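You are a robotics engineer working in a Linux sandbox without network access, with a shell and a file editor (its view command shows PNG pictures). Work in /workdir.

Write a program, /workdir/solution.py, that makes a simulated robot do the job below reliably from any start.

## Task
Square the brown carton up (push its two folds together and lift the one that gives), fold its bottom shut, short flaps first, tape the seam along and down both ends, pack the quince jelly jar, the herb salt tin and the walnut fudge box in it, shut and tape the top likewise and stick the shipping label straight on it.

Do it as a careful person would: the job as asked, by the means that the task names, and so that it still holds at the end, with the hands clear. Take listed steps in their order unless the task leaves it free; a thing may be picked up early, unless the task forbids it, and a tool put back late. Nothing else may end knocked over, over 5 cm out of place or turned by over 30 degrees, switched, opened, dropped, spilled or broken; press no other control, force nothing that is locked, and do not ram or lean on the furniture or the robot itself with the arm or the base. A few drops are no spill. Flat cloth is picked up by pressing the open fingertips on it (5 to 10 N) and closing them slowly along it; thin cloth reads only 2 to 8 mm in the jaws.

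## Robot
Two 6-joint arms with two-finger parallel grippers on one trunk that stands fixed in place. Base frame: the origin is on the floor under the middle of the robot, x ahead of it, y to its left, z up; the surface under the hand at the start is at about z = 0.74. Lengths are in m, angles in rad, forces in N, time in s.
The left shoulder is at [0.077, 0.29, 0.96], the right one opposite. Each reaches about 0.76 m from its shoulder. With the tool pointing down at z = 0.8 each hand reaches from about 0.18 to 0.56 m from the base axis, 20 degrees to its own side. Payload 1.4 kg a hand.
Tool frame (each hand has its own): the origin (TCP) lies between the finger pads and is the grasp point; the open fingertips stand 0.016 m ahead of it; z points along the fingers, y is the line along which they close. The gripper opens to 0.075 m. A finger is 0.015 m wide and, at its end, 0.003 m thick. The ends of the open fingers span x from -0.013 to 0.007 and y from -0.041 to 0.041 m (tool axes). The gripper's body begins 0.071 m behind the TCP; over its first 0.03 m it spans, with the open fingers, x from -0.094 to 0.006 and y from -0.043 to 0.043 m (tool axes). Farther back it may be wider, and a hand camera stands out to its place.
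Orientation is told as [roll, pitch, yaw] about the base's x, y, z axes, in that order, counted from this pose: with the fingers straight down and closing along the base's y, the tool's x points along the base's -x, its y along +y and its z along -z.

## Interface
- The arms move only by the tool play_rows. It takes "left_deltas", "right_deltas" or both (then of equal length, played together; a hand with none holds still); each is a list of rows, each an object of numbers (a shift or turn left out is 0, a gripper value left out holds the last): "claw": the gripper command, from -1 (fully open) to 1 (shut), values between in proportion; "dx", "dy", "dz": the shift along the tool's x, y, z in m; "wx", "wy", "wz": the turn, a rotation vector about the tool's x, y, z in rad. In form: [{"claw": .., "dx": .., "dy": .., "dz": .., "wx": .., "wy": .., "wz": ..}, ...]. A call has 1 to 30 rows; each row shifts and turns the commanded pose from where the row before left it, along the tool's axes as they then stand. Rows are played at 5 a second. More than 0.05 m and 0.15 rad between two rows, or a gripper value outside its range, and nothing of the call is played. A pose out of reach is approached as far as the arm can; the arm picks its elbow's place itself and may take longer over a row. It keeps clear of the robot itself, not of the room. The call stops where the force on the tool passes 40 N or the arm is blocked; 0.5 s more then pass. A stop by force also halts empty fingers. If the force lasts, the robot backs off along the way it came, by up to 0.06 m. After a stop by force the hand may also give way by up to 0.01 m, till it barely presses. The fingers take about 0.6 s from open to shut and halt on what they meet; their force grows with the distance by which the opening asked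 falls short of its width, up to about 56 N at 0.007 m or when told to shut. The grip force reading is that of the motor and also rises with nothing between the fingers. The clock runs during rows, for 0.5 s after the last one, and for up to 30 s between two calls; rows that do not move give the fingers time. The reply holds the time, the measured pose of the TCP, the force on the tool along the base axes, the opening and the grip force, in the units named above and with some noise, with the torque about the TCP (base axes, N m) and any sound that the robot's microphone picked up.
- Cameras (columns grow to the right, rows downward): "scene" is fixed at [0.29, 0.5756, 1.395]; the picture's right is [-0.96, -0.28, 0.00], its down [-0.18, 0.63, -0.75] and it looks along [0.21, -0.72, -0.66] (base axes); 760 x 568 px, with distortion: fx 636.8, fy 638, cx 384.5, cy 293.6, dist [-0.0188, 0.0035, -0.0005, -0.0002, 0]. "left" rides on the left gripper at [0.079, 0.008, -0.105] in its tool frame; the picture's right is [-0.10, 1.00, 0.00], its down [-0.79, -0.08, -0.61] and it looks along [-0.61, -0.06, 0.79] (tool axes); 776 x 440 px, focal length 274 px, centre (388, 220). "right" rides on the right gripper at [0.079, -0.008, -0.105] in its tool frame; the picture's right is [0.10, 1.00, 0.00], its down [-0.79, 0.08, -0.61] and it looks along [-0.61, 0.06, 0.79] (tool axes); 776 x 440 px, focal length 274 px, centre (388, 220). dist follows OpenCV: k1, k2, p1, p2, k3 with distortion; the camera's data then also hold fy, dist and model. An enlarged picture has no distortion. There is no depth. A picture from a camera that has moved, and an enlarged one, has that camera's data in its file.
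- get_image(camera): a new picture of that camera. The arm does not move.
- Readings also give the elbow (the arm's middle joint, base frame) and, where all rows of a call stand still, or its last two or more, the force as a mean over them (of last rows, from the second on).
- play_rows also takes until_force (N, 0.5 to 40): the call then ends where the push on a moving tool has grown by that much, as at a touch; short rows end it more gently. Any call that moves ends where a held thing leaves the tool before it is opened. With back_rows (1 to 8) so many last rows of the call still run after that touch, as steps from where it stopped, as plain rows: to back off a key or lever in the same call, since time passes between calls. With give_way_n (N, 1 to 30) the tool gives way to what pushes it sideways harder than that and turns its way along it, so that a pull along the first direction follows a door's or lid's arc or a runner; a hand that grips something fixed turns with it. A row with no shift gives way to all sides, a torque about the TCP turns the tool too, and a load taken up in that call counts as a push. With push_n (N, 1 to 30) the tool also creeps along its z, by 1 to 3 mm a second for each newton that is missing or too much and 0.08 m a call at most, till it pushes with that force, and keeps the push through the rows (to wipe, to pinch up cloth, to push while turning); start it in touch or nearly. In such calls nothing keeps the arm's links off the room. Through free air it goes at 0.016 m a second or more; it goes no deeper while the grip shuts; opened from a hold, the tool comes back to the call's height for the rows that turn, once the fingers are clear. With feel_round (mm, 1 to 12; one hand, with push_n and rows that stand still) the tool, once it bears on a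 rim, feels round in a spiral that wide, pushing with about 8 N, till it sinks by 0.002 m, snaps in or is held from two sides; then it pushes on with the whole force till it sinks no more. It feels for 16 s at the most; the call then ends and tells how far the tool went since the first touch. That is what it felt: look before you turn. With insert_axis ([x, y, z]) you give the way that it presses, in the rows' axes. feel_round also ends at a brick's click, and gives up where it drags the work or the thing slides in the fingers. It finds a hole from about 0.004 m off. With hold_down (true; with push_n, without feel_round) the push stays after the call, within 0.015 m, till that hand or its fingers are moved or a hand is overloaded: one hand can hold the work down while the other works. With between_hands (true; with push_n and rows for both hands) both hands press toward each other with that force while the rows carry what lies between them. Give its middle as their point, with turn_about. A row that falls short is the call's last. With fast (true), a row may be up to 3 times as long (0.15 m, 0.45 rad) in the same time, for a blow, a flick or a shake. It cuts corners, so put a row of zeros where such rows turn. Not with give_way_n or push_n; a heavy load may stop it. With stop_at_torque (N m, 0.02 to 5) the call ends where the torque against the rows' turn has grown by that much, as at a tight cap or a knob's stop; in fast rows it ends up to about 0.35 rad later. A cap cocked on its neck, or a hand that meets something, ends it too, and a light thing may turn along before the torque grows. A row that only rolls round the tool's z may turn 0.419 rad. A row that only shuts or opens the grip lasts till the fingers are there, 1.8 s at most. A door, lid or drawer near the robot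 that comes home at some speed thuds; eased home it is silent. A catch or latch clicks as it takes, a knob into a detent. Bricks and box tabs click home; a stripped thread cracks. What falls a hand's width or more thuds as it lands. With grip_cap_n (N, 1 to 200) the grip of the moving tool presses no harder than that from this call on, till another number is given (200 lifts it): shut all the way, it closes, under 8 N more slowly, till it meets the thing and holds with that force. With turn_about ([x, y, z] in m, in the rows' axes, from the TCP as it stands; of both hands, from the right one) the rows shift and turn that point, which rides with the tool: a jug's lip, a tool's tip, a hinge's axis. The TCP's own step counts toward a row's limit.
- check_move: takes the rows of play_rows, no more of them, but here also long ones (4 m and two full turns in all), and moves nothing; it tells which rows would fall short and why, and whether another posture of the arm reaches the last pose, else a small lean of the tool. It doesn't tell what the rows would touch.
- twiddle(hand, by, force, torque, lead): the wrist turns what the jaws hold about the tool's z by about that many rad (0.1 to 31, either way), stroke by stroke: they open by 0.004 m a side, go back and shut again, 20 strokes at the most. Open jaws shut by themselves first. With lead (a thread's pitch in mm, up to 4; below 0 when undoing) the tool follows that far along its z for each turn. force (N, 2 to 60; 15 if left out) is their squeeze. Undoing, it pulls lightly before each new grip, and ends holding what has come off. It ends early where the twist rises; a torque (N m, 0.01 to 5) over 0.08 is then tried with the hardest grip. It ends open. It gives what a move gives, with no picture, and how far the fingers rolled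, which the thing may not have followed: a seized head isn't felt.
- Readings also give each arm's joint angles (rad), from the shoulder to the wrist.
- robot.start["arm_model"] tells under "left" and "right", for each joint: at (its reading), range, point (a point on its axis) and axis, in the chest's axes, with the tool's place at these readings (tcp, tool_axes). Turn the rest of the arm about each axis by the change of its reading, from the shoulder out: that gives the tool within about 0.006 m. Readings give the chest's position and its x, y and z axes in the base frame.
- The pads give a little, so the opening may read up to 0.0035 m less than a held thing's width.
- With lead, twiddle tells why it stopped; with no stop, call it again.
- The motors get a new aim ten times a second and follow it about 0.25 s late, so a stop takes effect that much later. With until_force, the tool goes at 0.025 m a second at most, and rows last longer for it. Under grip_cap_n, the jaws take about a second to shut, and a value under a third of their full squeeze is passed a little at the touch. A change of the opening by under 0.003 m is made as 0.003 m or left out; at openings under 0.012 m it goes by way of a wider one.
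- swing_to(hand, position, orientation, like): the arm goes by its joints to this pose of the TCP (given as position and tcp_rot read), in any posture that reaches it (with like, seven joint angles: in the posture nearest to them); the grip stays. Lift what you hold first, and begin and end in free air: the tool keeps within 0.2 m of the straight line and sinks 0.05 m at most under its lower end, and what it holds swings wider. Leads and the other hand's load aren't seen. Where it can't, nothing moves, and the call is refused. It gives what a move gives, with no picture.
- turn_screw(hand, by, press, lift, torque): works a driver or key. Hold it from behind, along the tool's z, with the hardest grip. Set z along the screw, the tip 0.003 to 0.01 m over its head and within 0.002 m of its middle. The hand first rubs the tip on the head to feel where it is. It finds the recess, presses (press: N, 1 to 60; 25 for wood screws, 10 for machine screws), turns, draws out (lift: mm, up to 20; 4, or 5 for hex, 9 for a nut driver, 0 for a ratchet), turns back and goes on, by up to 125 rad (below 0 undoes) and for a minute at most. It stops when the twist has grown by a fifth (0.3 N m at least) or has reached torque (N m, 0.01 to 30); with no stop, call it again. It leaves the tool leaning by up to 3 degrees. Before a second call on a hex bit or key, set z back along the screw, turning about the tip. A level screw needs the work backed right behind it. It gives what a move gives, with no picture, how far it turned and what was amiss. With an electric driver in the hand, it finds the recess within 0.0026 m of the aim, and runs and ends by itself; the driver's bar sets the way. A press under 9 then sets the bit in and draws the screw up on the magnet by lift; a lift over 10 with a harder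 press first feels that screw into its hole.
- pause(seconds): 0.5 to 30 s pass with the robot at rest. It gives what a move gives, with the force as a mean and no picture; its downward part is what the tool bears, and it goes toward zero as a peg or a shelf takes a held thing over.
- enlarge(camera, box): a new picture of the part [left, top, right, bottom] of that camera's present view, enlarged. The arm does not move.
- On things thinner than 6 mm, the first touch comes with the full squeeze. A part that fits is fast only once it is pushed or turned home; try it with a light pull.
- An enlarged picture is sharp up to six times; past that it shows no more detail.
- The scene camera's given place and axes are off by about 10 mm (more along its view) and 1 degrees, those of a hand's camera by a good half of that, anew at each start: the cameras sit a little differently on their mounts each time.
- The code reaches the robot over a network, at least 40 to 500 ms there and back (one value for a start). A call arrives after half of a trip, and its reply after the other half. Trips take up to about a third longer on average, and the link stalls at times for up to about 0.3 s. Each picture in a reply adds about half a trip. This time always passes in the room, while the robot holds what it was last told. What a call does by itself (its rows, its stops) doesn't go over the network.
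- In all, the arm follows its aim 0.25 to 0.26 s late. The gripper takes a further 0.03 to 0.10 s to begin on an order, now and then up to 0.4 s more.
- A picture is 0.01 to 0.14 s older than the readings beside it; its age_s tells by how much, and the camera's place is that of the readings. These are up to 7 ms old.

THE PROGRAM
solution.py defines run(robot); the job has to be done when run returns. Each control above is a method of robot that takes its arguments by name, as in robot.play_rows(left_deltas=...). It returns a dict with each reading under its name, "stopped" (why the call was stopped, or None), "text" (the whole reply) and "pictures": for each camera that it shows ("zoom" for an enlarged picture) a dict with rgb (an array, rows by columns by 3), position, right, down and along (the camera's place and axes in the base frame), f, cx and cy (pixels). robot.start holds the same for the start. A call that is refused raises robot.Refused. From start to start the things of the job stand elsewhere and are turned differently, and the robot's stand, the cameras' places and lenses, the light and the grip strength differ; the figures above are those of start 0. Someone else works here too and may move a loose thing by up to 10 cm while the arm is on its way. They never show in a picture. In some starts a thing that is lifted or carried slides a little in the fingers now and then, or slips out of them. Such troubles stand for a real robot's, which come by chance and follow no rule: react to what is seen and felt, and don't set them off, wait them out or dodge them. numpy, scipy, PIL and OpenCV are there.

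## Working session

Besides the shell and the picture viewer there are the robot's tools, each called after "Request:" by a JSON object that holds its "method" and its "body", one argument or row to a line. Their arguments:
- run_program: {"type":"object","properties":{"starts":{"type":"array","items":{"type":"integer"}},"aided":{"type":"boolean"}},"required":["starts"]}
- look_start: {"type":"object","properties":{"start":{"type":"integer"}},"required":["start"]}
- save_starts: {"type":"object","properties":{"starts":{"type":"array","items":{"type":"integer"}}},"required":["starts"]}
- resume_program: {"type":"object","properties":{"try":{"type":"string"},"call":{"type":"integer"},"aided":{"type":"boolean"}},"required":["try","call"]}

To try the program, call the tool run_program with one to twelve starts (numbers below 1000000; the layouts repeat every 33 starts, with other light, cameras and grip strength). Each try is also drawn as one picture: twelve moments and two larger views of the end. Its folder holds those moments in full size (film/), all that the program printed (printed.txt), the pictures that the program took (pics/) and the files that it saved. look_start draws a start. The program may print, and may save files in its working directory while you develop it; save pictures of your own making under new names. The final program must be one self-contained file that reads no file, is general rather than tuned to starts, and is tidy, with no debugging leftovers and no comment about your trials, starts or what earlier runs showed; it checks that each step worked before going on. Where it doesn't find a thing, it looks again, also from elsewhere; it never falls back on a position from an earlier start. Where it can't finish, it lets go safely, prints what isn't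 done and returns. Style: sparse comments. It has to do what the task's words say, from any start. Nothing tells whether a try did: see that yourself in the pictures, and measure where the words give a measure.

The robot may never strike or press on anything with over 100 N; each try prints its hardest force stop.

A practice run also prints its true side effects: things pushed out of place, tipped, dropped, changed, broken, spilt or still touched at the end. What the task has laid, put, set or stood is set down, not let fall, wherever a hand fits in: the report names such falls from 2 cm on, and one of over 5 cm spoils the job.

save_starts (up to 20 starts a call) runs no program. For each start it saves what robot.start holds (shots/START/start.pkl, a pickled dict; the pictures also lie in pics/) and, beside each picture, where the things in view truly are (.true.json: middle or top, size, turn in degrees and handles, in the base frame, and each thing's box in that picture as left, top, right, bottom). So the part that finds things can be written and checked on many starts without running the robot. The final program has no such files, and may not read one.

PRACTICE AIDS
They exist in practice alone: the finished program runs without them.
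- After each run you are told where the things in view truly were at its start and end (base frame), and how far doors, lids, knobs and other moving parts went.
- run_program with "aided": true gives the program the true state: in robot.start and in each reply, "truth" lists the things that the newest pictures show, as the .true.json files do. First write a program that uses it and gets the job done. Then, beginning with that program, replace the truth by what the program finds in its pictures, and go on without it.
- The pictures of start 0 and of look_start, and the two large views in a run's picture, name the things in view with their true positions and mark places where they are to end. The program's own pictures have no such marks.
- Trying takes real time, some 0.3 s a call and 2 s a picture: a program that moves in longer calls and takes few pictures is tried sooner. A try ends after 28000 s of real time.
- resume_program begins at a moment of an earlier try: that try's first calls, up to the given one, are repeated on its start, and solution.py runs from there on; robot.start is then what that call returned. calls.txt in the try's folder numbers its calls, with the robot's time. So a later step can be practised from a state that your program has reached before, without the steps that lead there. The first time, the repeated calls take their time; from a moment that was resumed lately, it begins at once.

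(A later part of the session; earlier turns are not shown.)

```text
truly, at the start (base frame, m): brown carton middle [0.491, -0.227, 0.742], turned -78.0 degrees; quince jelly jar middle [0.43, -0.026, 0.777], turned -83.0 degrees; brown carton inside top [0.445, -0.237, 0.816], turned -78.0 degrees; herb salt tin middle [0.452, 0.089, 0.77], turned -75.0 degrees; walnut fudge box middle [0.325, -0.05, 0.758], turned 148.0 degrees; shipping label middle [0.554, -0.035, 0.815], turned -88.0 degrees; brown carton left bottom flap middle [0.4, -0.213, 0.748], turned to 0.0 degrees (shut 90.0, open 0.0); brown carton front bottom flap middle [0.403, -0.246, 0.742], turned to 0.0 degrees (shut 90.0, open 0.0); brown carton left wall middle [0.484, -0.195, 0.748], turned to 2.0 degrees (shut 90.0, open 0.0); brown carton back bottom flap middle [0.433, -0.387, 0.751], turned to 0.0 degrees (shut 90.0, open 0.0); brown carton right bottom flap middle [0.444, -0.418, 0.744], turned to -0.0 degrees (shut 90.0, open 0.0); brown carton back wall middle [0.521, -0.369, 0.751], turned to 178.0 degrees (shut 90.0, open 0.0); brown carton left top flap middle [0.569, -0.177, 0.748], turned to 0.0 degrees (shut 90.0, open 0.0); brown carton front top flap middle [0.579, -0.208, 0.742], turned to 0.0 degrees (shut 90.0, open 0.0); brown carton right wall middle [0.528, -0.401, 0.744], turned to 2.0 degrees (shut 90.0, open 0.0); brown carton back top flap middle [0.609, -0.35, 0.751], turned to 0.0 degrees (shut 90.0, open 0.0)
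truly, at the end (base frame, m): brown carton middle [0.434, -0.252, 0.795], turned 133.0 degrees; shipping label middle [0.519, -0.182, 0.85], turned -139.0 degrees; brown carton front top flap middle [0.462, -0.226, 0.848], turned to 90.2 degrees (shut 90.0, open 0.0); brown carton right top flap middle [0.441, -0.148, 0.844], turned to 89.9 degrees (shut 90.0, open 0.0); brown carton right wall middle [0.415, -0.122, 0.795], turned to 88.8 degrees (shut 90.0, open 0.0); brown carton back top flap middle [0.514, -0.173, 0.848], turned to 89.9 degrees (shut 90.0, open 0.0); brown carton left top flap middle [0.535, -0.251, 0.844], turned to 89.9 degrees (shut 90.0, open 0.0); brown carton front bottom flap middle [0.462, -0.226, 0.742], turned to 90.0 degrees (shut 90.0, open 0.0); brown carton left wall middle [0.561, -0.278, 0.795], turned to 88.8 degrees (shut 90.0, open 0.0); brown carton back wall middle [0.541, -0.148, 0.795], turned to 91.2 degrees (shut 90.0, open 0.0)
truly, parts that move: brown carton left bottom flap turns from 90 (shut) to 0 (open) degrees: 0 at the start, 0 to 144.5 on the way, 89.7 at the end; brown carton front bottom flap turns from 90 (shut) to 0 (open) degrees: 0 at the start, -17.1 to 90.3 on the way, 90 at the end; brown carton left wall turns from 90 (shut) to 0 (open) degrees: 2 at the start, 2 to 135 on the way, 88.8 at the end; brown carton back bottom flap turns from 90 (shut) to 0 (open) degrees: 0 at the start, -17.3 to 90.3 on the way, 90 at the end; brown carton right bottom flap turns from 90 (shut) to 0 (open) degrees: -0 at the start, -0 to 139.3 on the way, 89.7 at the end; brown carton back wall turns from 90 (shut) to 0 (open) degrees: 178 at the start, 45 to 178 on the way, 91.2 at the end; brown carton left top flap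 turns from 90 (shut) to 0 (open) degrees: 0 at the start, -1.2 to 143.5 on the way, 89.9 at the end; brown carton front top flap turns from 90 (shut) to 0 (open) degrees: 0 at the start, -1.1 to 90.4 on the way, 90.2 at the end

start 39: the program ran to its end; ended at 1246 s after 667 calls; force stops 0; side effects: none; picture: runs/085_start39/film.png
truly, at the start (base frame, m): brown carton middle [0.504, -0.037, 0.742], turned -117.0 degrees; quince jelly jar middle [0.498, 0.165, 0.777], turned -102.0 degrees; brown carton inside top [0.462, -0.016, 0.816], turned -117.0 degrees; herb salt tin middle [0.503, 0.246, 0.77], turned -82.0 degrees; walnut fudge box middle [0.386, 0.179, 0.758], turned -61.0 degrees; shipping label middle [0.625, 0.173, 0.815], turned -104.0 degrees; brown carton back bottom flap middle [0.357, -0.125, 0.751], turned to 0.0 degrees (shut 90.0, open 0.0); brown carton right bottom flap middle [0.346, -0.156, 0.744], turned to -0.0 degrees (shut 90.0, open 0.0); brown carton back wall middle [0.438, -0.166, 0.751], turned to 178.0 degrees (shut 90.0, open 0.0); brown carton front bottom flap middle [0.424, 0.004, 0.742], turned to 0.0 degrees (shut 90.0, open 0.0); brown carton left bottom flap middle [0.442, 0.031, 0.748], turned to 0.0 degrees (shut 90.0, open 0.0); brown carton left wall middle [0.519, -0.008, 0.748], turned to 2.0 degrees (shut 90.0, open 0.0); brown carton back top flap middle [0.518, -0.207, 0.751], turned to 0.0 degrees (shut 90.0, open 0.0); brown carton front top flap middle [0.584, -0.078, 0.742], turned to 0.0 degrees (shut 90.0, open 0.0); brown carton left top flap middle [0.595, -0.047, 0.748], turned to 0.0 degrees (shut 90.0, open 0.0)
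truly, at the end (base frame, m): brown carton middle [0.435, -0.233, 0.795], turned 139.0 degrees; walnut fudge box middle [0.502, -0.152, 0.765], turned 138.0 degrees; shipping label middle [0.506, -0.147, 0.85], turned -131.0 degrees; brown carton front top flap middle [0.46, -0.205, 0.848], turned to 90.2 degrees (shut 90.0, open 0.0); brown carton right top flap middle [0.43, -0.128, 0.844], turned to 90.0 degrees (shut 90.0, open 0.0); brown carton right wall middle [0.401, -0.105, 0.795], turned to 87.5 degrees (shut 90.0, open 0.0); brown carton back top flap middle [0.504, -0.144, 0.848], turned to 90.3 degrees (shut 90.0, open 0.0); brown carton left top flap middle [0.534, -0.221, 0.844], turned to 90.0 degrees (shut 90.0, open 0.0); brown carton right bottom flap middle [0.43, -0.128, 0.745], turned to 89.7 degrees (shut 90.0, open 0.0); brown carton back wall middle [0.528, -0.116, 0.795], turned to 92.5 degrees (shut 90.0, open 0.0); brown carton left wall middle [0.563, -0.244, 0.795], turned to 87.5 degrees (shut 90.0, open 0.0)
truly, parts that move: brown carton back bottom flap turns from 90 (shut) to 0 (open) degrees: 0 at the start, -17.2 to 90.4 on the way, 90 at the end; brown carton right bottom flap turns from 90 (shut) to 0 (open) degrees: -0 at the start, -0 to 146.6 on the way, 89.7 at the end; brown carton back wall turns from 90 (shut) to 0 (open) degrees: 178 at the start, 45 to 178 on the way, 92.5 at the end; brown carton front bottom flap turns from 90 (shut) to 0 (open) degrees: 0 at the start, -17.3 to 90.3 on the way, 90 at the end; brown carton left bottom flap turns from 90 (shut) to 0 (open) degrees: 0 at the start, 0 to 141.8 on the way, 89.7 at the end; brown carton left wall turns from 90 (shut) to 0 (open) degrees: 2 at the start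, 2 to 135 on the way, 87.5 at the end; brown carton back top flap turns from 90 (shut) to 0 (open) degrees: 0 at the start, -0.2 to 90.3 on the way, 90.3 at the end; brown carton front top flap turns from 90 (shut) to 0 (open) degrees: 0 at the start, -1.4 to 90.4 on the way, 90.2 at the end

start 40: the program ran to its end; ended at 1161 s after 783 calls; force stops 0; side effects: none; picture: runs/085_start40/film.png
truly, at the start (base frame, m): brown carton middle [0.436, -0.164, 0.742], turned -112.0 degrees; quince jelly jar middle [0.376, 0.045, 0.777], turned -97.0 degrees; brown carton inside top [0.392, -0.147, 0.816], turned -112.0 degrees; herb salt tin middle [0.426, 0.15, 0.77], turned -55.0 degrees; walnut fudge box middle [0.309, 0.15, 0.758], turned 83.0 degrees; shipping label middle [0.548, 0.061, 0.815], turned -106.0 degrees; brown carton back bottom flap middle [0.299, -0.265, 0.751], turned to 0.0 degrees (shut 90.0, open 0.0); brown carton back wall middle [0.382, -0.299, 0.751], turned to 178.0 degrees (shut 90.0, open 0.0); brown carton front bottom flap middle [0.353, -0.131, 0.742], turned to 0.0 degrees (shut 90.0, open 0.0); brown carton right bottom flap middle [0.29, -0.297, 0.744], turned to -0.0 degrees (shut 90.0, open 0.0); brown carton left bottom flap middle [0.368, -0.102, 0.748], turned to 0.0 degrees (shut 90.0, open 0.0); brown carton right wall middle [0.37, -0.329, 0.744], turned to 2.0 degrees (shut 90.0, open 0.0); brown carton left wall middle [0.448, -0.134, 0.748], turned to 2.0 degrees (shut 90.0, open 0.0); brown carton back top flap middle [0.466, -0.332, 0.751], turned to 0.0 degrees (shut 90.0, open 0.0); brown carton front top flap middle [0.52, -0.198, 0.742], turned to 0.0 degrees (shut 90.0, open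 0.0); brown carton right top flap middle [0.45, -0.361, 0.744], turned to -0.0 degrees (shut 90.0, open 0.0)
truly, at the end (base frame, m): brown carton middle [0.45, -0.275, 0.795], turned 129.0 degrees; shipping label middle [0.476, -0.249, 0.85], turned -140.0 degrees; brown carton front top flap middle [0.479, -0.251, 0.848], turned to 90.3 degrees (shut 90.0, open 0.0); brown carton right top flap middle [0.463, -0.172, 0.844], turned to 89.9 degrees (shut 90.0, open 0.0); brown carton right wall middle [0.44, -0.143, 0.795], turned to 88.6 degrees (shut 90.0, open 0.0); brown carton back top flap middle [0.535, -0.202, 0.848], turned to 90.2 degrees (shut 90.0, open 0.0); brown carton left top flap middle [0.55, -0.281, 0.844], turned to 89.9 degrees (shut 90.0, open 0.0); brown carton front bottom flap middle [0.479, -0.251, 0.742], turned to 90.0 degrees (shut 90.0, open 0.0); brown carton back wall middle [0.563, -0.179, 0.795], turned to 91.4 degrees (shut 90.0, open 0.0); brown carton left wall middle [0.574, -0.31, 0.795], turned to 88.6 degrees (shut 90.0, open 0.0)
truly, parts that move: brown carton back bottom flap turns from 90 (shut) to 0 (open) degrees: 0 at the start, -16.1 to 90.4 on the way, 90 at the end; brown carton back wall turns from 90 (shut) to 0 (open) degrees: 178 at the start, 45 to 178 on the way, 91.4 at the end; brown carton front bottom flap turns from 90 (shut) to 0 (open) degrees: 0 at the start, -20.1 to 90.3 on the way, 90 at the end; brown carton right bottom flap turns from 90 (shut) to 0 (open) degrees: -0 at the start, -0.7 to 144.4 on the way, 89.7 at the end; brown carton left bottom flap turns from 90 (shut) to 0 (open) degrees: 0 at the start, 0 to 145.9 on the way, 89.8 at the end; brown carton right wall turns from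 90 (shut) to 0 (open) degrees: 2 at the start, 2 to 135 on the way, 88.6 at the end; brown carton left wall turns from 90 (shut) to 0 (open) degrees: 2 at the start, 2 to 135 on the way, 88.6 at the end; brown carton back top flap turns from 90 (shut) to 0 (open) degrees: 0 at the start, -1.1 to 90.3 on the way, 90.2 at the end

start 41: the program ran to its end; ended at 1128 s after 682 calls; force stops 0; side effects: none; picture: runs/085_start41/film.png
truly, at the start (base frame, m): brown carton middle [0.474, 0.005, 0.742], turned -108.0 degrees; quince jelly jar middle [0.434, 0.18, 0.777], turned -99.0 degrees; brown carton inside top [0.429, 0.019, 0.816], turned -108.0 degrees; herb salt tin middle [0.456, 0.279, 0.77], turned -94.0 degrees; walnut fudge box middle [0.327, 0.229, 0.758], turned -44.0 degrees; shipping label middle [0.598, 0.188, 0.815], turned -73.0 degrees; brown carton back bottom flap middle [0.344, -0.106, 0.751], turned to 0.0 degrees (shut 90.0, open 0.0); brown carton right bottom flap middle [0.338, -0.138, 0.744], turned to -0.0 degrees (shut 90.0, open 0.0); brown carton front bottom flap middle [0.388, 0.032, 0.742], turned to 0.0 degrees (shut 90.0, open 0.0); brown carton back wall middle [0.43, -0.133, 0.751], turned to 178.0 degrees (shut 90.0, open 0.0); brown carton left bottom flap middle [0.402, 0.062, 0.748], turned to 0.0 degrees (shut 90.0, open 0.0); brown carton right wall middle [0.42, -0.164, 0.744], turned to 2.0 degrees (shut 90.0, open 0.0); brown carton left wall middle [0.484, 0.036, 0.748], turned to 2.0 degrees (shut 90.0, open 0.0); brown carton back top flap middle [0.516, -0.16, 0.751], turned to 0.0 degrees (shut 90.0, open 0.0); label stand middle [0.626, 0.197, 0.777], turned -73.0 degrees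; brown carton right top flap middle [0.503, -0.19, 0.744], turned to -0.0 degrees (shut 90.0, open 0.0)
truly, at the end (base frame, m): brown carton middle [0.407, -0.269, 0.795], turned 119.0 degrees; quince jelly jar middle [0.445, -0.254, 0.781], turned 116.0 degrees; herb salt tin middle [0.412, -0.181, 0.777], turned 110.0 degrees; walnut fudge box middle [0.495, -0.209, 0.765], turned 117.0 degrees; shipping label middle [0.598, 0.188, 0.815], turned -73.0 degrees; brown carton right top flap middle [0.419, -0.139, 0.881], turned to 1.1 degrees (shut 90.0, open 0.0); brown carton back top flap middle [0.533, -0.195, 0.885], turned to 3.8 degrees (shut 90.0, open 0.0); brown carton left top flap middle [0.524, -0.327, 0.881], turned to -3.3 degrees (shut 90.0, open 0.0); brown carton front top flap middle [0.408, -0.269, 0.885], turned to 1.4 degrees (shut 90.0, open 0.0); brown carton back wall middle [0.535, -0.194, 0.795], turned to 91.5 degrees (shut 90.0, open 0.0); brown carton right wall middle [0.419, -0.138, 0.795], turned to 88.5 degrees (shut 90.0, open 0.0); brown carton left wall middle [0.523, -0.325, 0.795], turned to 88.5 degrees (shut 90.0, open 0.0); brown carton left bottom flap middle [0.504, -0.293, 0.745], turned to 89.7 degrees (shut 90.0, open 0.0); brown carton back bottom flap middle [0.503, -0.212, 0.742], turned to 90.0 degrees (shut 90.0, open 0.0); brown carton front bottom flap middle [0.439, -0.251, 0.742], turned to 90.0 degrees (shut 90.0, open 0.0); brown carton right bottom flap middle [0.438, -0.17, 0.745], turned to 89.7 degrees (shut 90.0, open 0.0)
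truly, parts that move: brown carton back bottom flap turns from 90 (shut) to 0 (open) degrees: 0 at the start, -16.5 to 90.3 on the way, 90 at the end; brown carton right bottom flap turns from 90 (shut) to 0 (open) degrees: -0 at the start, -0 to 146.9 on the way, 89.7 at the end; brown carton front bottom flap turns from 90 (shut) to 0 (open) degrees: 0 at the start, -17.2 to 90.3 on the way, 90 at the end; brown carton back wall turns from 90 (shut) to 0 (open) degrees: 178 at the start, 45 to 178 on the way, 91.5 at the end; brown carton left bottom flap turns from 90 (shut) to 0 (open) degrees: 0 at the start, 0 to 143.4 on the way, 89.7 at the end; brown carton right wall turns from 90 (shut) to 0 (open) degrees: 2 at the start, 2 to 135 on the way, 88.5 at the end; brown carton left wall turns from 90 (shut) to 0 (open) degrees: 2 at the start, 2 to 135 on the way, 88.5 at the end; brown carton back top flap turns from 90 (shut) to 0 (open) degrees: 0 at the start, -2.2 to 7.7 on the way, 3.8 at the end

start 42: the program ran to its end; ended at 1360 s after 730 calls; force stops 0; side effects: none; picture: runs/085_start42/film.png
truly, at the start (base frame, m): brown carton middle [0.469, -0.104, 0.742], turned -73.0 degrees; quince jelly jar middle [0.448, 0.169, 0.777], turned -86.0 degrees; brown carton inside top [0.424, -0.118, 0.816], turned -73.0 degrees; herb salt tin middle [0.439, 0.277, 0.77], turned -107.0 degrees; walnut fudge box middle [0.339, 0.168, 0.758], turned 47.0 degrees; shipping label middle [0.557, 0.213, 0.815], turned -127.0 degrees; brown carton left bottom flap middle [0.377, -0.098, 0.748], turned to 0.0 degrees (shut 90.0, open 0.0); brown carton front bottom flap middle [0.383, -0.13, 0.742], turned to 0.0 degrees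 (shut 90.0, open 0.0); brown carton left wall middle [0.46, -0.073, 0.748], turned to 2.0 degrees (shut 90.0, open 0.0); brown carton back bottom flap middle [0.424, -0.269, 0.751], turned to 0.0 degrees (shut 90.0, open 0.0); brown carton right bottom flap middle [0.437, -0.299, 0.744], turned to -0.0 degrees (shut 90.0, open 0.0); brown carton left top flap middle [0.543, -0.049, 0.748], turned to 0.0 degrees (shut 90.0, open 0.0); brown carton back wall middle [0.51, -0.243, 0.751], turned to 178.0 degrees (shut 90.0, open 0.0); brown carton front top flap middle [0.556, -0.079, 0.742], turned to 0.0 degrees (shut 90.0, open 0.0); brown carton back top flap middle [0.597, -0.218, 0.751], turned to 0.0 degrees (shut 90.0, open 0.0); red tape gun middle [0.469, -0.437, 0.769], turned 23.0 degrees
truly, at the end (base frame, m): brown carton middle [0.427, -0.251, 0.795], turned 134.0 degrees; shipping label middle [0.501, -0.174, 0.85], turned -137.0 degrees; brown carton front top flap middle [0.453, -0.225, 0.848], turned to 90.2 degrees (shut 90.0, open 0.0); brown carton right top flap middle [0.431, -0.147, 0.844], turned to 90.0 degrees (shut 90.0, open 0.0); brown carton right wall middle [0.405, -0.121, 0.795], turned to 88.9 degrees (shut 90.0, open 0.0); brown carton back top flap middle [0.505, -0.171, 0.848], turned to 90.3 degrees (shut 90.0, open 0.0); brown carton left top flap middle [0.527, -0.249, 0.844], turned to 90.0 degrees (shut 90.0, open 0.0); brown carton front bottom flap middle [0.453, -0.225, 0.742], turned to 90.0 degrees (shut 90.0, open 0.0); brown carton back wall middle [0.532, -0.146, 0.795], turned to 91.1 degrees (shut 90.0, open 0.0); brown carton left wall middle [0.554, -0.275, 0.795], turned to 88.9 degrees (shut 90.0, open 0.0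); red tape gun middle [0.464, -0.437, 0.769], turned 23.0 degrees
truly, parts that move: brown carton left bottom flap turns from 90 (shut) to 0 (open) degrees: 0 at the start, 0 to 135.5 on the way, 89.7 at the end; brown carton front bottom flap turns from 90 (shut) to 0 (open) degrees: 0 at the start, -10.5 to 90.3 on the way, 90 at the end; brown carton left wall turns from 90 (shut) to 0 (open) degrees: 2 at the start, 2 to 135 on the way, 88.9 at the end; brown carton back bottom flap turns from 90 (shut) to 0 (open) degrees: 0 at the start, -25.1 to 90.3 on the way, 90 at the end; brown carton right bottom flap turns from 90 (shut) to 0 (open) degrees: -0 at the start, -0.1 to 145.3 on the way, 89.7 at the end; brown carton left top flap turns from 90 (shut) to 0 (open) degrees: 0 at the start, -1.1 to 143.6 on the way, 90 at the end; brown carton back wall turns from 90 (shut) to 0 (open) degrees: 178 at the start, 45 to 178 on the way, 91.1 at the end; brown carton front top flap turns from 90 (shut) to 0 (open) degrees: 0 at the start, -1.1 to 90.3 on the way, 90.2 at the end

start 43: the program ran to its end; ended at 284 s after 146 calls; force stops 0; side effects: none; picture: runs/085_start43/film.png
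truly, at the start (base frame, m): brown carton middle [0.39, -0.141, 0.742], turned -98.0 degrees; quince jelly jar middle [0.41, 0.042, 0.777], turned -102.0 degrees; brown carton inside top [0.343, -0.134, 0.816], turned -98.0 degrees; herb salt tin middle [0.431, 0.174, 0.77], turned -73.0 degrees; walnut fudge box middle [0.298, 0.104, 0.758], turned -179.0 degrees; shipping label middle [0.543, 0.11, 0.815], turned -110.0 degrees; brown carton left bottom flap middle [0.309, -0.097, 0.748], turned to 0.0 degrees (shut 90.0, open 0.0); brown carton front bottom flap middle [0.301, -0.129, 0.742], turned to 0.0 degrees (shut 90.0, open 0.0); brown carton left wall middle [0.394, -0.108, 0.748], turned to 2.0 degrees (shut 90.0, open 0.0); brown carton back bottom flap middle [0.281, -0.272, 0.751], turned to 0.0 degrees (shut 90.0, open 0.0); brown carton back wall middle [0.37, -0.284, 0.751], turned to 178.0 degrees (shut 90.0, open 0.0); brown carton right bottom flap middle [0.28, -0.305, 0.744], turned to -0.0 degrees (shut 90.0, open 0.0); brown carton left top flap middle [0.48, -0.12, 0.748], turned to 0.0 degrees (shut 90.0, open 0.0); brown carton right wall middle [0.366, -0.317, 0.744], turned to 2.0 degrees (shut 90.0, open 0.0); brown carton front top flap middle [0.479, -0.153, 0.742], turned to 0.0 degrees (shut 90.0, open 0.0); brown carton back top flap middle [0.459, -0.297, 0.751], turned to 0.0 degrees (shut 90.0, open 0.0)
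truly, at the end (base frame, m): brown carton inside top [0.432, -0.03, 0.829], turned -99.0 degrees; herb salt tin middle [0.431, 0.174, 0.77], turned -73.0 degrees; walnut fudge box middle [0.298, 0.104, 0.758], turned -179.0 degrees; shipping label middle [0.543, 0.11, 0.815], turned -110.0 degrees; brown carton back bottom flap middle [0.368, -0.162, 0.753], turned to -0.1 degrees (shut 90.0, open 0.0); brown carton right bottom flap middle [0.367, -0.194, 0.744], turned to 0.5 degrees (shut 90.0, open 0.0); brown carton right wall middle [0.452, -0.208, 0.745], turned to 2.1 degrees (shut 90.0, open 0.0); brown carton back wall middle [0.457, -0.176, 0.754], turned to 177.9 degrees (shut 90.0, open 0.0); brown carton front bottom flap middle [0.391, -0.018, 0.755], turned to 1.0 degrees (shut 90.0, open 0.0)
truly, parts that move: brown carton left bottom flap turns from 90 (shut) to 0 (open) degrees: 0 at the start, -0.9 to 2.8 on the way, -0.9 at the end; brown carton front bottom flap turns from 90 (shut) to 0 (open) degrees: 0 at the start, -2.5 to 1 on the way, 1 at the end; brown carton left wall turns from 90 (shut) to 0 (open) degrees: 2 at the start, 2 to 2.1 on the way, 2.1 at the end; brown carton back bottom flap turns from 90 (shut) to 0 (open) degrees: 0 at the start, -0.9 to 0 on the way, -0.1 at the end; brown carton back wall turns from 90 (shut) to 0 (open) degrees: 178 at the start, 177.9 to 178 on the way, 177.9 at the end; brown carton right bottom flap turns from 90 (shut) to 0 (open) degrees: -0 at the start, -0 to 1.3 on the way, 0.5 at the end; brown carton left top flap turns from 90 (shut) to 0 (open) degrees: 0 at the start, 0 to 0.3 on the way, 0.3 at the end; brown carton right wall turns from 90 (shut) to 0 (open) degrees: 2 at the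 start, 2 to 2.1 on the way, 2.1 at the end

start 45: the program ran to its end; ended at 1055 s after 643 calls; force stops 0; side effects: none; picture: runs/085_start45/film.png
truly, at the start (base frame, m): brown carton middle [0.474, -0.157, 0.742], turned -88.0 degrees; quince jelly jar middle [0.44, 0.065, 0.777], turned -84.0 degrees; brown carton inside top [0.427, -0.159, 0.816], turned -88.0 degrees; herb salt tin middle [0.459, 0.162, 0.77], turned -97.0 degrees; walnut fudge box middle [0.342, 0.068, 0.758], turned -76.0 degrees; shipping label middle [0.566, 0.074, 0.815], turned -104.0 degrees; brown carton left bottom flap middle [0.387, -0.128, 0.748], turned to 0.0 degrees (shut 90.0, open 0.0); brown carton front bottom flap middle [0.384, -0.161, 0.742], turned to 0.0 degrees (shut 90.0, open 0.0); brown carton back bottom flap middle [0.39, -0.305, 0.751], turned to 0.0 degrees (shut 90.0, open 0.0); brown carton left wall middle [0.473, -0.124, 0.748], turned to 2.0 degrees (shut 90.0, open 0.0); brown carton right bottom flap middle [0.395, -0.338, 0.744], turned to -0.0 degrees (shut 90.0, open 0.0); brown carton back wall middle [0.48, -0.302, 0.751], turned to 178.0 degrees (shut 90.0, open 0.0); brown carton right wall middle [0.482, -0.335, 0.744], turned to 2.0 degrees (shut 90.0, open 0.0); brown carton left top flap middle [0.559, -0.121, 0.748], turned to 0.0 degrees (shut 90.0, open 0.0); brown carton front top flap middle [0.564, -0.153, 0.742], turned to 0.0 degrees (shut 90.0, open 0.0); brown carton back top flap middle [0.57, -0.298, 0.751], turned to 0.0 degrees (shut 90.0, open 0.0)
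truly, at the end (base frame, m): brown carton middle [0.429, -0.25, 0.795], turned 131.0 degrees; shipping label middle [0.509, -0.173, 0.85], turned -140.0 degrees; brown carton front top flap middle [0.457, -0.226, 0.848], turned to 90.2 degrees (shut 90.0, open 0.0); brown carton right top flap middle [0.437, -0.145, 0.844], turned to 90.0 degrees (shut 90.0, open 0.0); brown carton right wall middle [0.412, -0.119, 0.795], turned to 87.4 degrees (shut 90.0, open 0.0); brown carton back top flap middle [0.508, -0.172, 0.848], turned to 90.3 degrees (shut 90.0, open 0.0); brown carton left top flap middle [0.528, -0.252, 0.844], turned to 90.0 degrees (shut 90.0, open 0.0); brown carton front bottom flap middle [0.457, -0.226, 0.742], turned to 90.0 degrees (shut 90.0, open 0.0); brown carton left wall middle [0.553, -0.279, 0.795], turned to 87.4 degrees (shut 90.0, open 0.0); brown carton back wall middle [0.536, -0.147, 0.795], turned to 92.6 degrees (shut 90.0, open 0.0)
truly, parts that move: brown carton left bottom flap turns from 90 (shut) to 0 (open) degrees: 0 at the start, 0 to 145.6 on the way, 89.7 at the end; brown carton front bottom flap turns from 90 (shut) to 0 (open) degrees: 0 at the start, -14.8 to 90.3 on the way, 90 at the end; brown carton back bottom flap turns from 90 (shut) to 0 (open) degrees: 0 at the start, -19.2 to 90.3 on the way, 90 at the end; brown carton left wall turns from 90 (shut) to 0 (open) degrees: 2 at the start, 2 to 135 on the way, 87.4 at the end; brown carton right bottom flap turns from 90 (shut) to 0 (open) degrees: -0 at the start, -0.1 to 147.1 on the way, 89.7 at the end; brown carton back wall turns from 90 (shut) to 0 (open) degrees: 178 at the start, 45 to 178 on the way, 92.6 at the end; brown carton right wall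 turns from 90 (shut) to 0 (open) degrees: 2 at the start, 2 to 135 on the way, 87.4 at the end; brown carton left top flap turns from 90 (shut) to 0 (open) degrees: 0 at the start, -1.5 to 150.2 on the way, 90 at the end

start 50: the program ran to its end; ended at 1050 s after 647 calls; force stops 0; side effects: none; picture: runs/085_start50/film.png
truly, at the start (base frame, m): brown carton middle [0.475, -0.179, 0.742], turned -75.0 degrees; quince jelly jar middle [0.468, 0.086, 0.777], turned -88.0 degrees; brown carton inside top [0.43, -0.191, 0.816], turned -75.0 degrees; herb salt tin middle [0.442, 0.177, 0.77], turned -105.0 degrees; walnut fudge box middle [0.319, 0.128, 0.758], turned 90.0 degrees; shipping label middle [0.57, 0.093, 0.815], turned -81.0 degrees; brown carton left bottom flap middle [0.383, -0.169, 0.748], turned to 0.0 degrees (shut 90.0, open 0.0); brown carton front bottom flap middle [0.388, -0.202, 0.742], turned to 0.0 degrees (shut 90.0, open 0.0); brown carton left wall middle [0.467, -0.147, 0.748], turned to 2.0 degrees (shut 90.0, open 0.0); brown carton back bottom flap middle [0.425, -0.342, 0.751], turned to 0.0 degrees (shut 90.0, open 0.0); brown carton left top flap middle [0.55, -0.125, 0.748], turned to 0.0 degrees (shut 90.0, open 0.0); brown carton right bottom flap middle [0.437, -0.372, 0.744], turned to -0.0 degrees (shut 90.0, open 0.0); brown carton back wall middle [0.512, -0.319, 0.751], turned to 178.0 degrees (shut 90.0, open 0.0); brown carton front top flap middle [0.562, -0.156, 0.742], turned to 0.0 degrees (shut 90.0, open 0.0); brown carton back top flap middle [0.599, -0.296, 0.751], turned to 0.0 degrees (shut 90.0, open 0.0)
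truly, at the end (base frame, m): brown carton middle [0.436, -0.257, 0.795], turned 132.0 degrees; shipping label middle [0.515, -0.183, 0.85], turned -139.0 degrees; brown carton front top flap middle [0.464, -0.232, 0.848], turned to 90.2 degrees (shut 90.0, open 0.0); brown carton right top flap middle [0.443, -0.152, 0.844], turned to 90.0 degrees (shut 90.0, open 0.0); brown carton right wall middle [0.417, -0.126, 0.795], turned to 87.7 degrees (shut 90.0, open 0.0); brown carton back top flap middle [0.515, -0.177, 0.848], turned to 90.3 degrees (shut 90.0, open 0.0); brown carton left top flap middle [0.536, -0.257, 0.844], turned to 90.0 degrees (shut 90.0, open 0.0); brown carton front bottom flap middle [0.464, -0.232, 0.742], turned to 90.0 degrees (shut 90.0, open 0.0); brown carton back wall middle [0.542, -0.152, 0.795], turned to 92.3 degrees (shut 90.0, open 0.0); brown carton left wall middle [0.562, -0.283, 0.795], turned to 87.7 degrees (shut 90.0, open 0.0)
truly, parts that move: brown carton left bottom flap turns from 90 (shut) to 0 (open) degrees: 0 at the start, 0 to 146 on the way, 89.7 at the end; brown carton front bottom flap turns from 90 (shut) to 0 (open) degrees: 0 at the start, -15.8 to 90 on the way, 90 at the end; brown carton left wall turns from 90 (shut) to 0 (open) degrees: 2 at the start, 2 to 135 on the way, 87.7 at the end; brown carton back bottom flap turns from 90 (shut) to 0 (open) degrees: 0 at the start, -18 to 90.4 on the way, 90 at the end; brown carton left top flap turns from 90 (shut) to 0 (open) degrees: 0 at the start, -1.4 to 146.5 on the way, 90 at the end; brown carton right bottom flap turns from 90 (shut) to 0 (open) degrees: -0 at the start, -0.1 to 145 on the way, 89.7 at the end; brown carton back wall turns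 from 90 (shut) to 0 (open) degrees: 178 at the start, 45 to 178 on the way, 92.3 at the end; brown carton front top flap turns from 90 (shut) to 0 (open) degrees: 0 at the start, -1 to 90.3 on the way, 90.2 at the end

start 51: the program ran to its end; ended at 885 s after 588 calls; force stops 0; side effects: parcel back bottom is still touched; picture: runs/085_start51/film.png
truly, at the start (base frame, m): brown carton middle [0.413, -0.213, 0.742], turned -83.0 degrees; quince jelly jar middle [0.396, 0.01, 0.777], turned -90.0 degrees; brown carton inside top [0.367, -0.219, 0.816], turned -83.0 degrees; herb salt tin middle [0.423, 0.139, 0.77], turned -85.0 degrees; walnut fudge box middle [0.293, 0.052, 0.758], turned 30.0 degrees; shipping label middle [0.496, 0.036, 0.815], turned -111.0 degrees; brown carton left bottom flap middle [0.324, -0.191, 0.748], turned to 0.0 degrees (shut 90.0, open 0.0); brown carton front bottom flap middle [0.324, -0.224, 0.742], turned to 0.0 degrees (shut 90.0, open 0.0); brown carton back bottom flap middle [0.341, -0.368, 0.751], turned to 0.0 degrees (shut 90.0, open 0.0); brown carton left wall middle [0.41, -0.181, 0.748], turned to 2.0 degrees (shut 90.0, open 0.0); brown carton right bottom flap middle [0.349, -0.4, 0.744], turned to -0.0 degrees (shut 90.0, open 0.0); brown carton back wall middle [0.431, -0.357, 0.751], turned to 178.0 degrees (shut 90.0, open 0.0); brown carton right wall middle [0.435, -0.39, 0.744], turned to 2.0 degrees (shut 90.0, open 0.0); brown carton left top flap middle [0.495, -0.171, 0.748], turned to 0.0 degrees (shut 90.0, open 0.0); brown carton front top flap middle [0.503, -0.203, 0.742], turned to 0.0 degrees (shut 90.0, open 0.0); brown carton back top flap middle [0.52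, -0.346, 0.751], turned to 0.0 degrees (shut 90.0, open 0.0)
truly, at the end (base frame, m): brown carton middle [0.367, -0.079, 0.941], turned 138.0 degrees; quince jelly jar middle [0.331, 0.183, 0.777], turned -110.0 degrees; brown carton inside top [0.31, -0.142, 0.915], turned 138.0 degrees; herb salt tin middle [0.423, 0.139, 0.77], turned -85.0 degrees; walnut fudge box middle [0.293, 0.052, 0.758], turned 30.0 degrees; shipping label middle [0.496, 0.036, 0.815], turned -111.0 degrees; brown carton front bottom flap middle [0.322, -0.128, 1.001], turned to -4.0 degrees (shut 90.0, open 0.0); brown carton left bottom flap middle [0.358, -0.189, 0.92], turned to 83.8 degrees (shut 90.0, open 0.0); brown carton right bottom flap middle [0.252, -0.097, 0.918], turned to 83.6 degrees (shut 90.0, open 0.0); brown carton back bottom flap middle [0.245, -0.204, 0.86], turned to -45.1 degrees (shut 90.0, open 0.0); brown carton left wall middle [0.411, -0.184, 0.884], turned to 87.3 degrees (shut 90.0, open 0.0); brown carton back wall middle [0.297, -0.147, 0.828], turned to 92.7 degrees (shut 90.0, open 0.0); brown carton right wall middle [0.252, -0.042, 0.884], turned to 87.3 degrees (shut 90.0, open 0.0); brown carton front top flap middle [0.412, -0.029, 0.881], turned to 1.3 degrees (shut 90.0, open 0.0); brown carton left top flap middle [0.454, -0.136, 0.828], turned to 0.2 degrees (shut 90.0, open 0.0); brown carton back top flap middle [0.341, -0.098, 0.767], turned to -4.5 degrees (shut 90.0, open 0.0)
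truly, parts that move: brown carton left bottom flap turns from 90 (shut) to 0 (open) degrees: 0 at the start, -0.7 to 142.7 on the way, 83.8 at the end; brown carton front bottom flap turns from 90 (shut) to 0 (open) degrees: 0 at the start, -16.8 to 79.4 on the way, -4 at the end; brown carton back bottom flap turns from 90 (shut) to 0 (open) degrees: 0 at the start, -100.8 to 3.3 on the way, -45.1 at the end; brown carton left wall turns from 90 (shut) to 0 (open) degrees: 2 at the start, 2 to 135 on the way, 87.3 at the end; brown carton right bottom flap turns from 90 (shut) to 0 (open) degrees: -0 at the start, -2.7 to 143.1 on the way, 83.6 at the end; brown carton back wall turns from 90 (shut) to 0 (open) degrees: 178 at the start, 45 to 178 on the way, 92.7 at the end; brown carton right wall turns from 90 (shut) to 0 (open) degrees: 2 at the start, 2 to 135 on the way, 87.3 at the end; brown carton left top flap turns from 90 (shut) to 0 (open) degrees: 0 at the start, -1.4 to 0.3 on the way, 0.2 at the end
```

```bash
cd /workdir; for s in 33 35 36 37 39 40 41 42 43 45 50 51; do echo "== $s"; grep -E "HITCH|BAD|SHORT|stopped|FAILED|thud|Not done|not done" runs/085_start$s/log.txt | cut -c1-200; cat runs/085_start$s/printed.txt | tail -3 | cut -c1-250; done
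```

```text
== 33
== 35
  TEXT 93 stopped in row 4 (left hand): the force on the tool passed its limit at 40 N (the readings are from after the stop); the commanded pose is now the measured one
[93 164s] HITCH the arm was stopped (stopped in row 4 (left hand): the force on the tool passed its limit at 40 N (the readings are from after the stop); the commanded pose is now the measured one)
[94 164s] (HITCH the arm was stopped (stopped in row 4 (left hand): the force on the tool passed its limit at 40 N (the readings are from after the stop); the commanded pose is now the measured one)) 
  TEXT 533 stopped in row 7 (right hand): the held thing left the tool; the commanded pose is now the measured one
[533 799s] HITCH the arm was stopped (stopped in row 7 (right hand): the held thing left the tool; the commanded pose is now the measured one)
[534 799s] (HITCH the arm was stopped (stopped in row 7 (right hand): the held thing left the tool; the commanded pose is now the measured one)) [ 480 -201  795] yaw=132 up=-1.00 wall=92.3 bb=89 fb=88
[559 834s] HITCH the right hand finds no way to take the gun
[560 834s] (HITCH the right hand finds no way to take the gun) [ 480 -201  795] yaw=132 up=-1.00 wall=92.3 bb=90 fb=90 lb=90 rb=90 l:[47  3  3] e=[7 4 3] r:[-285  344  -35] e=[4 3 1]
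  TEXT 599 stopped in row 4 (right hand): the held thing left the tool; the commanded pose is now the measured one
[599 894s] HITCH the arm was stopped (stopped in row 4 (right hand): the held thing left the tool; the commanded pose is now the measured one)
[600 894s] (HITCH the arm was stopped (stopped in row 4 (right hand): the held thing left the tool; the commanded pose is now the measured one)) [ 480 -201  795] yaw=132 up=-1.00 wall=92.3 bb=89 fb=89
FAILED 8 the arm was stopped (stopped in row 4 (right hand): the held thing left the tool; the commanded pose is now the measured one)
== 36
[103 221s] HITCH the carton is not to be seen as it should stand
[104 221s] (HITCH the carton is not to be seen as it should stand) [ 469 -138  762] yaw=-96 up=-0.00 wall=11.4  l:[-342 -283  324] e=[-1 -2  1] r:[273 -79 188] e=[ 0 -1  0]
FAILED 2 the carton is not to be seen as it should stand
== 37
  SHORT 183 square_up next_step left hand out of reach, approached as far as the arm can
== 39
[390 738s] stow [ 487 -203  795] yaw=133 up=-1.00 wall=92.5  | err=[-5.1  8.3 -0.2] rot=[0.  0.  0.2] wall-0.7 lb-10 sl:0.83/3.7 sl:0.83/3.7 sll:0.72/3.3 BAD
[419 801s] stow [ 487 -203  795] yaw=133 up=-1.00 wall=92.5  | err=[-6.5 10.2 -0.2] rot=[0.  0.  0.3] wall-0.8 lb-12 sl:0.79/3.8 sl:0.79/3.8 sll:0.80/3.2 BAD
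[489 919s] HITCH a flap is not between the fingers
[490 919s] (HITCH a flap is not between the fingers) [ 481 -201  795] yaw=133 up=-1.00 wall=92.5 fb=44 lb=90 rb=88 l:[73 75 77] e=[-5 -2 24] r:[120 212 224] e=[-1  2 -1]
== 40
  TEXT 528 stopped in row 7 (right hand): the held thing left the tool; the commanded pose is now the measured one
[528 772s] HITCH the arm was stopped (stopped in row 7 (right hand): the held thing left the tool; the commanded pose is now the measured one)
[529 772s] (HITCH the arm was stopped (stopped in row 7 (right hand): the held thing left the tool; the commanded pose is now the measured one)) [ 483 -201  795] yaw=132 up=-1.00 wall=91.4 bb=82 fb=83
[630 914s] HITCH the tape does not run all the way
[631 914s] (HITCH the tape does not run all the way) [ 504 -229  795] yaw=129 up=-1.00 wall=91.4 bb=52 fb=47 lb=88 rb=88 l:[ 558 -102  265] e=[ 4 -4 -1] r:[-260  424  -38] e=[-3  1 -2]
== 41
[464 749s] fold_short_flaps [ 475 -232  795] yaw=124 up=-1.00 wall=91.5 fb=4 lb=-3 | err=[-15.4  21.7  -0.2] rot=[ 0.  -0.  -0.6] wall+0.1 rb-105 lb-18 slr:0.28/3.1 slrr:0.33/3.5 slrrl:0.40/2.9 slrrlr
[469 758s] HITCH the carton has moved
[470 758s] (HITCH the carton has moved) [ 474 -231  795] yaw=124 up=-1.00 wall=91.5 fb=4 lb=-3 l:[547 -70 265] e=[1 1 0] r:[25 75 84] e=[ 0  1 -3]
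[546 892s] HITCH the carton is not to be seen as it should stand
[547 892s] (HITCH the carton is not to be seen as it should stand) [ 467 -229  795] yaw=120 up=-1.00 wall=91.5 fb=4 lb=-4 l:[69  3 57] e=[ 0 -1  0] r:[-25 -14  43] e=[ 1 -1 -1]
[611 998s] HITCH the carton is not to be seen as it should stand
[612 998s] (HITCH the carton is not to be seen as it should stand) [ 481 -224  795] yaw=119 up=-1.00 wall=91.5 fb=4 lb=-3 l:[67 -3 61] e=[-3 -1  6] r:[-27   0  43] e=[-1 -1 -1]
[682 1128s] fold_short_flaps [ 471 -233  795] yaw=120 up=-1.00 wall=91.5 fb=4 lb=-3 | err=[-11.   20.2  -0.3] rot=[-0.   0.   0.5] wall+1.1 rb+107 fb+7 lb-28 slr:0.48/2.8 slrr:0.32/2.8 slrrl:0.48/2.2 
FAILED 7 the carton is not to be seen as it should stand
== 42
== 43
[126 230s] open_up [ 467 -104  755] yaw=-99 up=0.01 wall=2.1  | err=[  1.8  -0.5 -11.9] rot=[-4.1  1.5 -1.3] wall-2.6 rb-8 fb-7 slr:0.55/1.9 BAD
[126 230s] HITCH the flat carton lies out of reach
[127 230s] (HITCH the flat carton lies out of reach) [ 467 -104  755] yaw=-99 up=0.01 wall=2.1  l:[-279 -287  345] e=[ 0 -1  0] r:[ 273 -136  171] e=[ 1 -2 -1]
  SHORT 133 move let_be right hand out of reach, approached as far as the arm can
FAILED 2 the carton is not to be seen as it should stand
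== 45
== 50
[110 194s] open_up [ 493 -187  795] yaw=-73 up=0.00 wall=44.2  | err=[-6.4  7.6 -2. ] rot=[-0.   0.1 -0. ] wall-1.6 fb+7 slr:0.58/2.5 BAD
[114 203s] HITCH the carton has moved
[115 203s] (HITCH the carton has moved) [ 493 -187  795] yaw=-73 up=0.00 wall=44.2  l:[-455 -120  375] e=[-1  1  0] r:[  33 -123  115] e=[-3  1  2]
  TEXT 426 stopped in row 7 (right hand): the held thing left the tool; the commanded pose is now the measured one
[426 696s] HITCH the arm was stopped (stopped in row 7 (right hand): the held thing left the tool; the commanded pose is now the measured one)
[427 696s] (HITCH the arm was stopped (stopped in row 7 (right hand): the held thing left the tool; the commanded pose is now the measured one)) [ 486 -205  795] yaw=132 up=-1.00 wall=92.5  l:[ 519 -1
== 51
[283 422s] HITCH the lower flap cannot be pinned
[284 422s] (HITCH the lower flap cannot be pinned) [ 440 -216  746] yaw=-100 up=-0.00 wall=2.0  l:[  41 -118   10] e=[3 4 7] r:[266 -40  34] e=[-2 -1 -1]
[336 494s] stand_up? [ 455 -189  795] yaw=-99 up=-0.00 wall=45.0  | err=[-1.1  6.5 -2. ] rot=[ 0.1 -0.1  1.4] wall-1.9  slr:0.62/2.0 BAD
  TEXT 338 stopped in row 4 (right hand): the held thing left the tool; the commanded pose is now the measured one
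[392 579s] HITCH a flap is not between the fingers
[393 579s] (HITCH a flap is not between the fingers) [ 478 -138  867] yaw=117 up=-1.00 wall=87.2 bb=-57 fb=-6 lb=84 rb=84 bt=-9 l:[466  35 201] e=[-2 -3  4] r:[-34 131  54] e=[ 3 -5 13]
[412 606s] HITCH a flap is not between the fingers
[413 606s] (HITCH a flap is not between the fingers) [ 445 -129  866] yaw=114 up=-1.00 wall=87.1 bb=-50 fb=-6 lb=84 rb=84 bt=-7 l:[444  34 196] e=[-1 -2  2] r:[ 4 83 41] e=[-1 -1 -1]
[431 630s] HITCH a flap is not between the fingers
[432 630s] (HITCH a flap is not between the fingers) [ 445 -129  866] yaw=114 up=-1.00 wall=87.1 bb=-50 fb=-6 lb=84 rb=84 bt=-7 l:[446  32 195] e=[ 0 -4  1] r:[ 5 83 42] e=[ 0 -1  1]
[457 667s] HITCH a long flap does not bend
[458 667s] (HITCH a long flap does not bend) [ 451 -127  870] yaw=116 up=-1.00 wall=87.2 bb=-50 fb=45 lb=117 rb=108 bt=-10 l:[ 80 -38  39] e=[  4 -21  32] r:[ -2  63 -32] e=[ -3  26 -18]
[499 726s] HITCH a flap is not between the fingers
[500 726s] (HITCH a flap is not between the fingers) [ 442 -127  866] yaw=115 up=-1.00 wall=88.7 bb=-50 fb=45 lb=88 rb=85 bt=-7 l:[81 87 52] e=[ 0  1 -1] r:[-34 232 155] e=[ 1 -1  1]
  SHORT 507 move let_be right hand out of reach, approached as far as the arm can
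  SHORT 508 move let_be right hand out of reach, approached as far as the arm can
[549 797s] HITCH the left hand finds no way to hold the carton
[550 797s] (HITCH the left hand finds no way to hold the carton) [ 402 -136  866] yaw=121 up=-1.00 wall=88.6 bb=-50 fb=32 lb=115 rb=91 bt=-6 l:[ 32 -57   1] e=[  7 -17   1] r:[-51  17 -16] e=[ 24  22 
FAILED 4 the carton is not to be seen as it should stand
```

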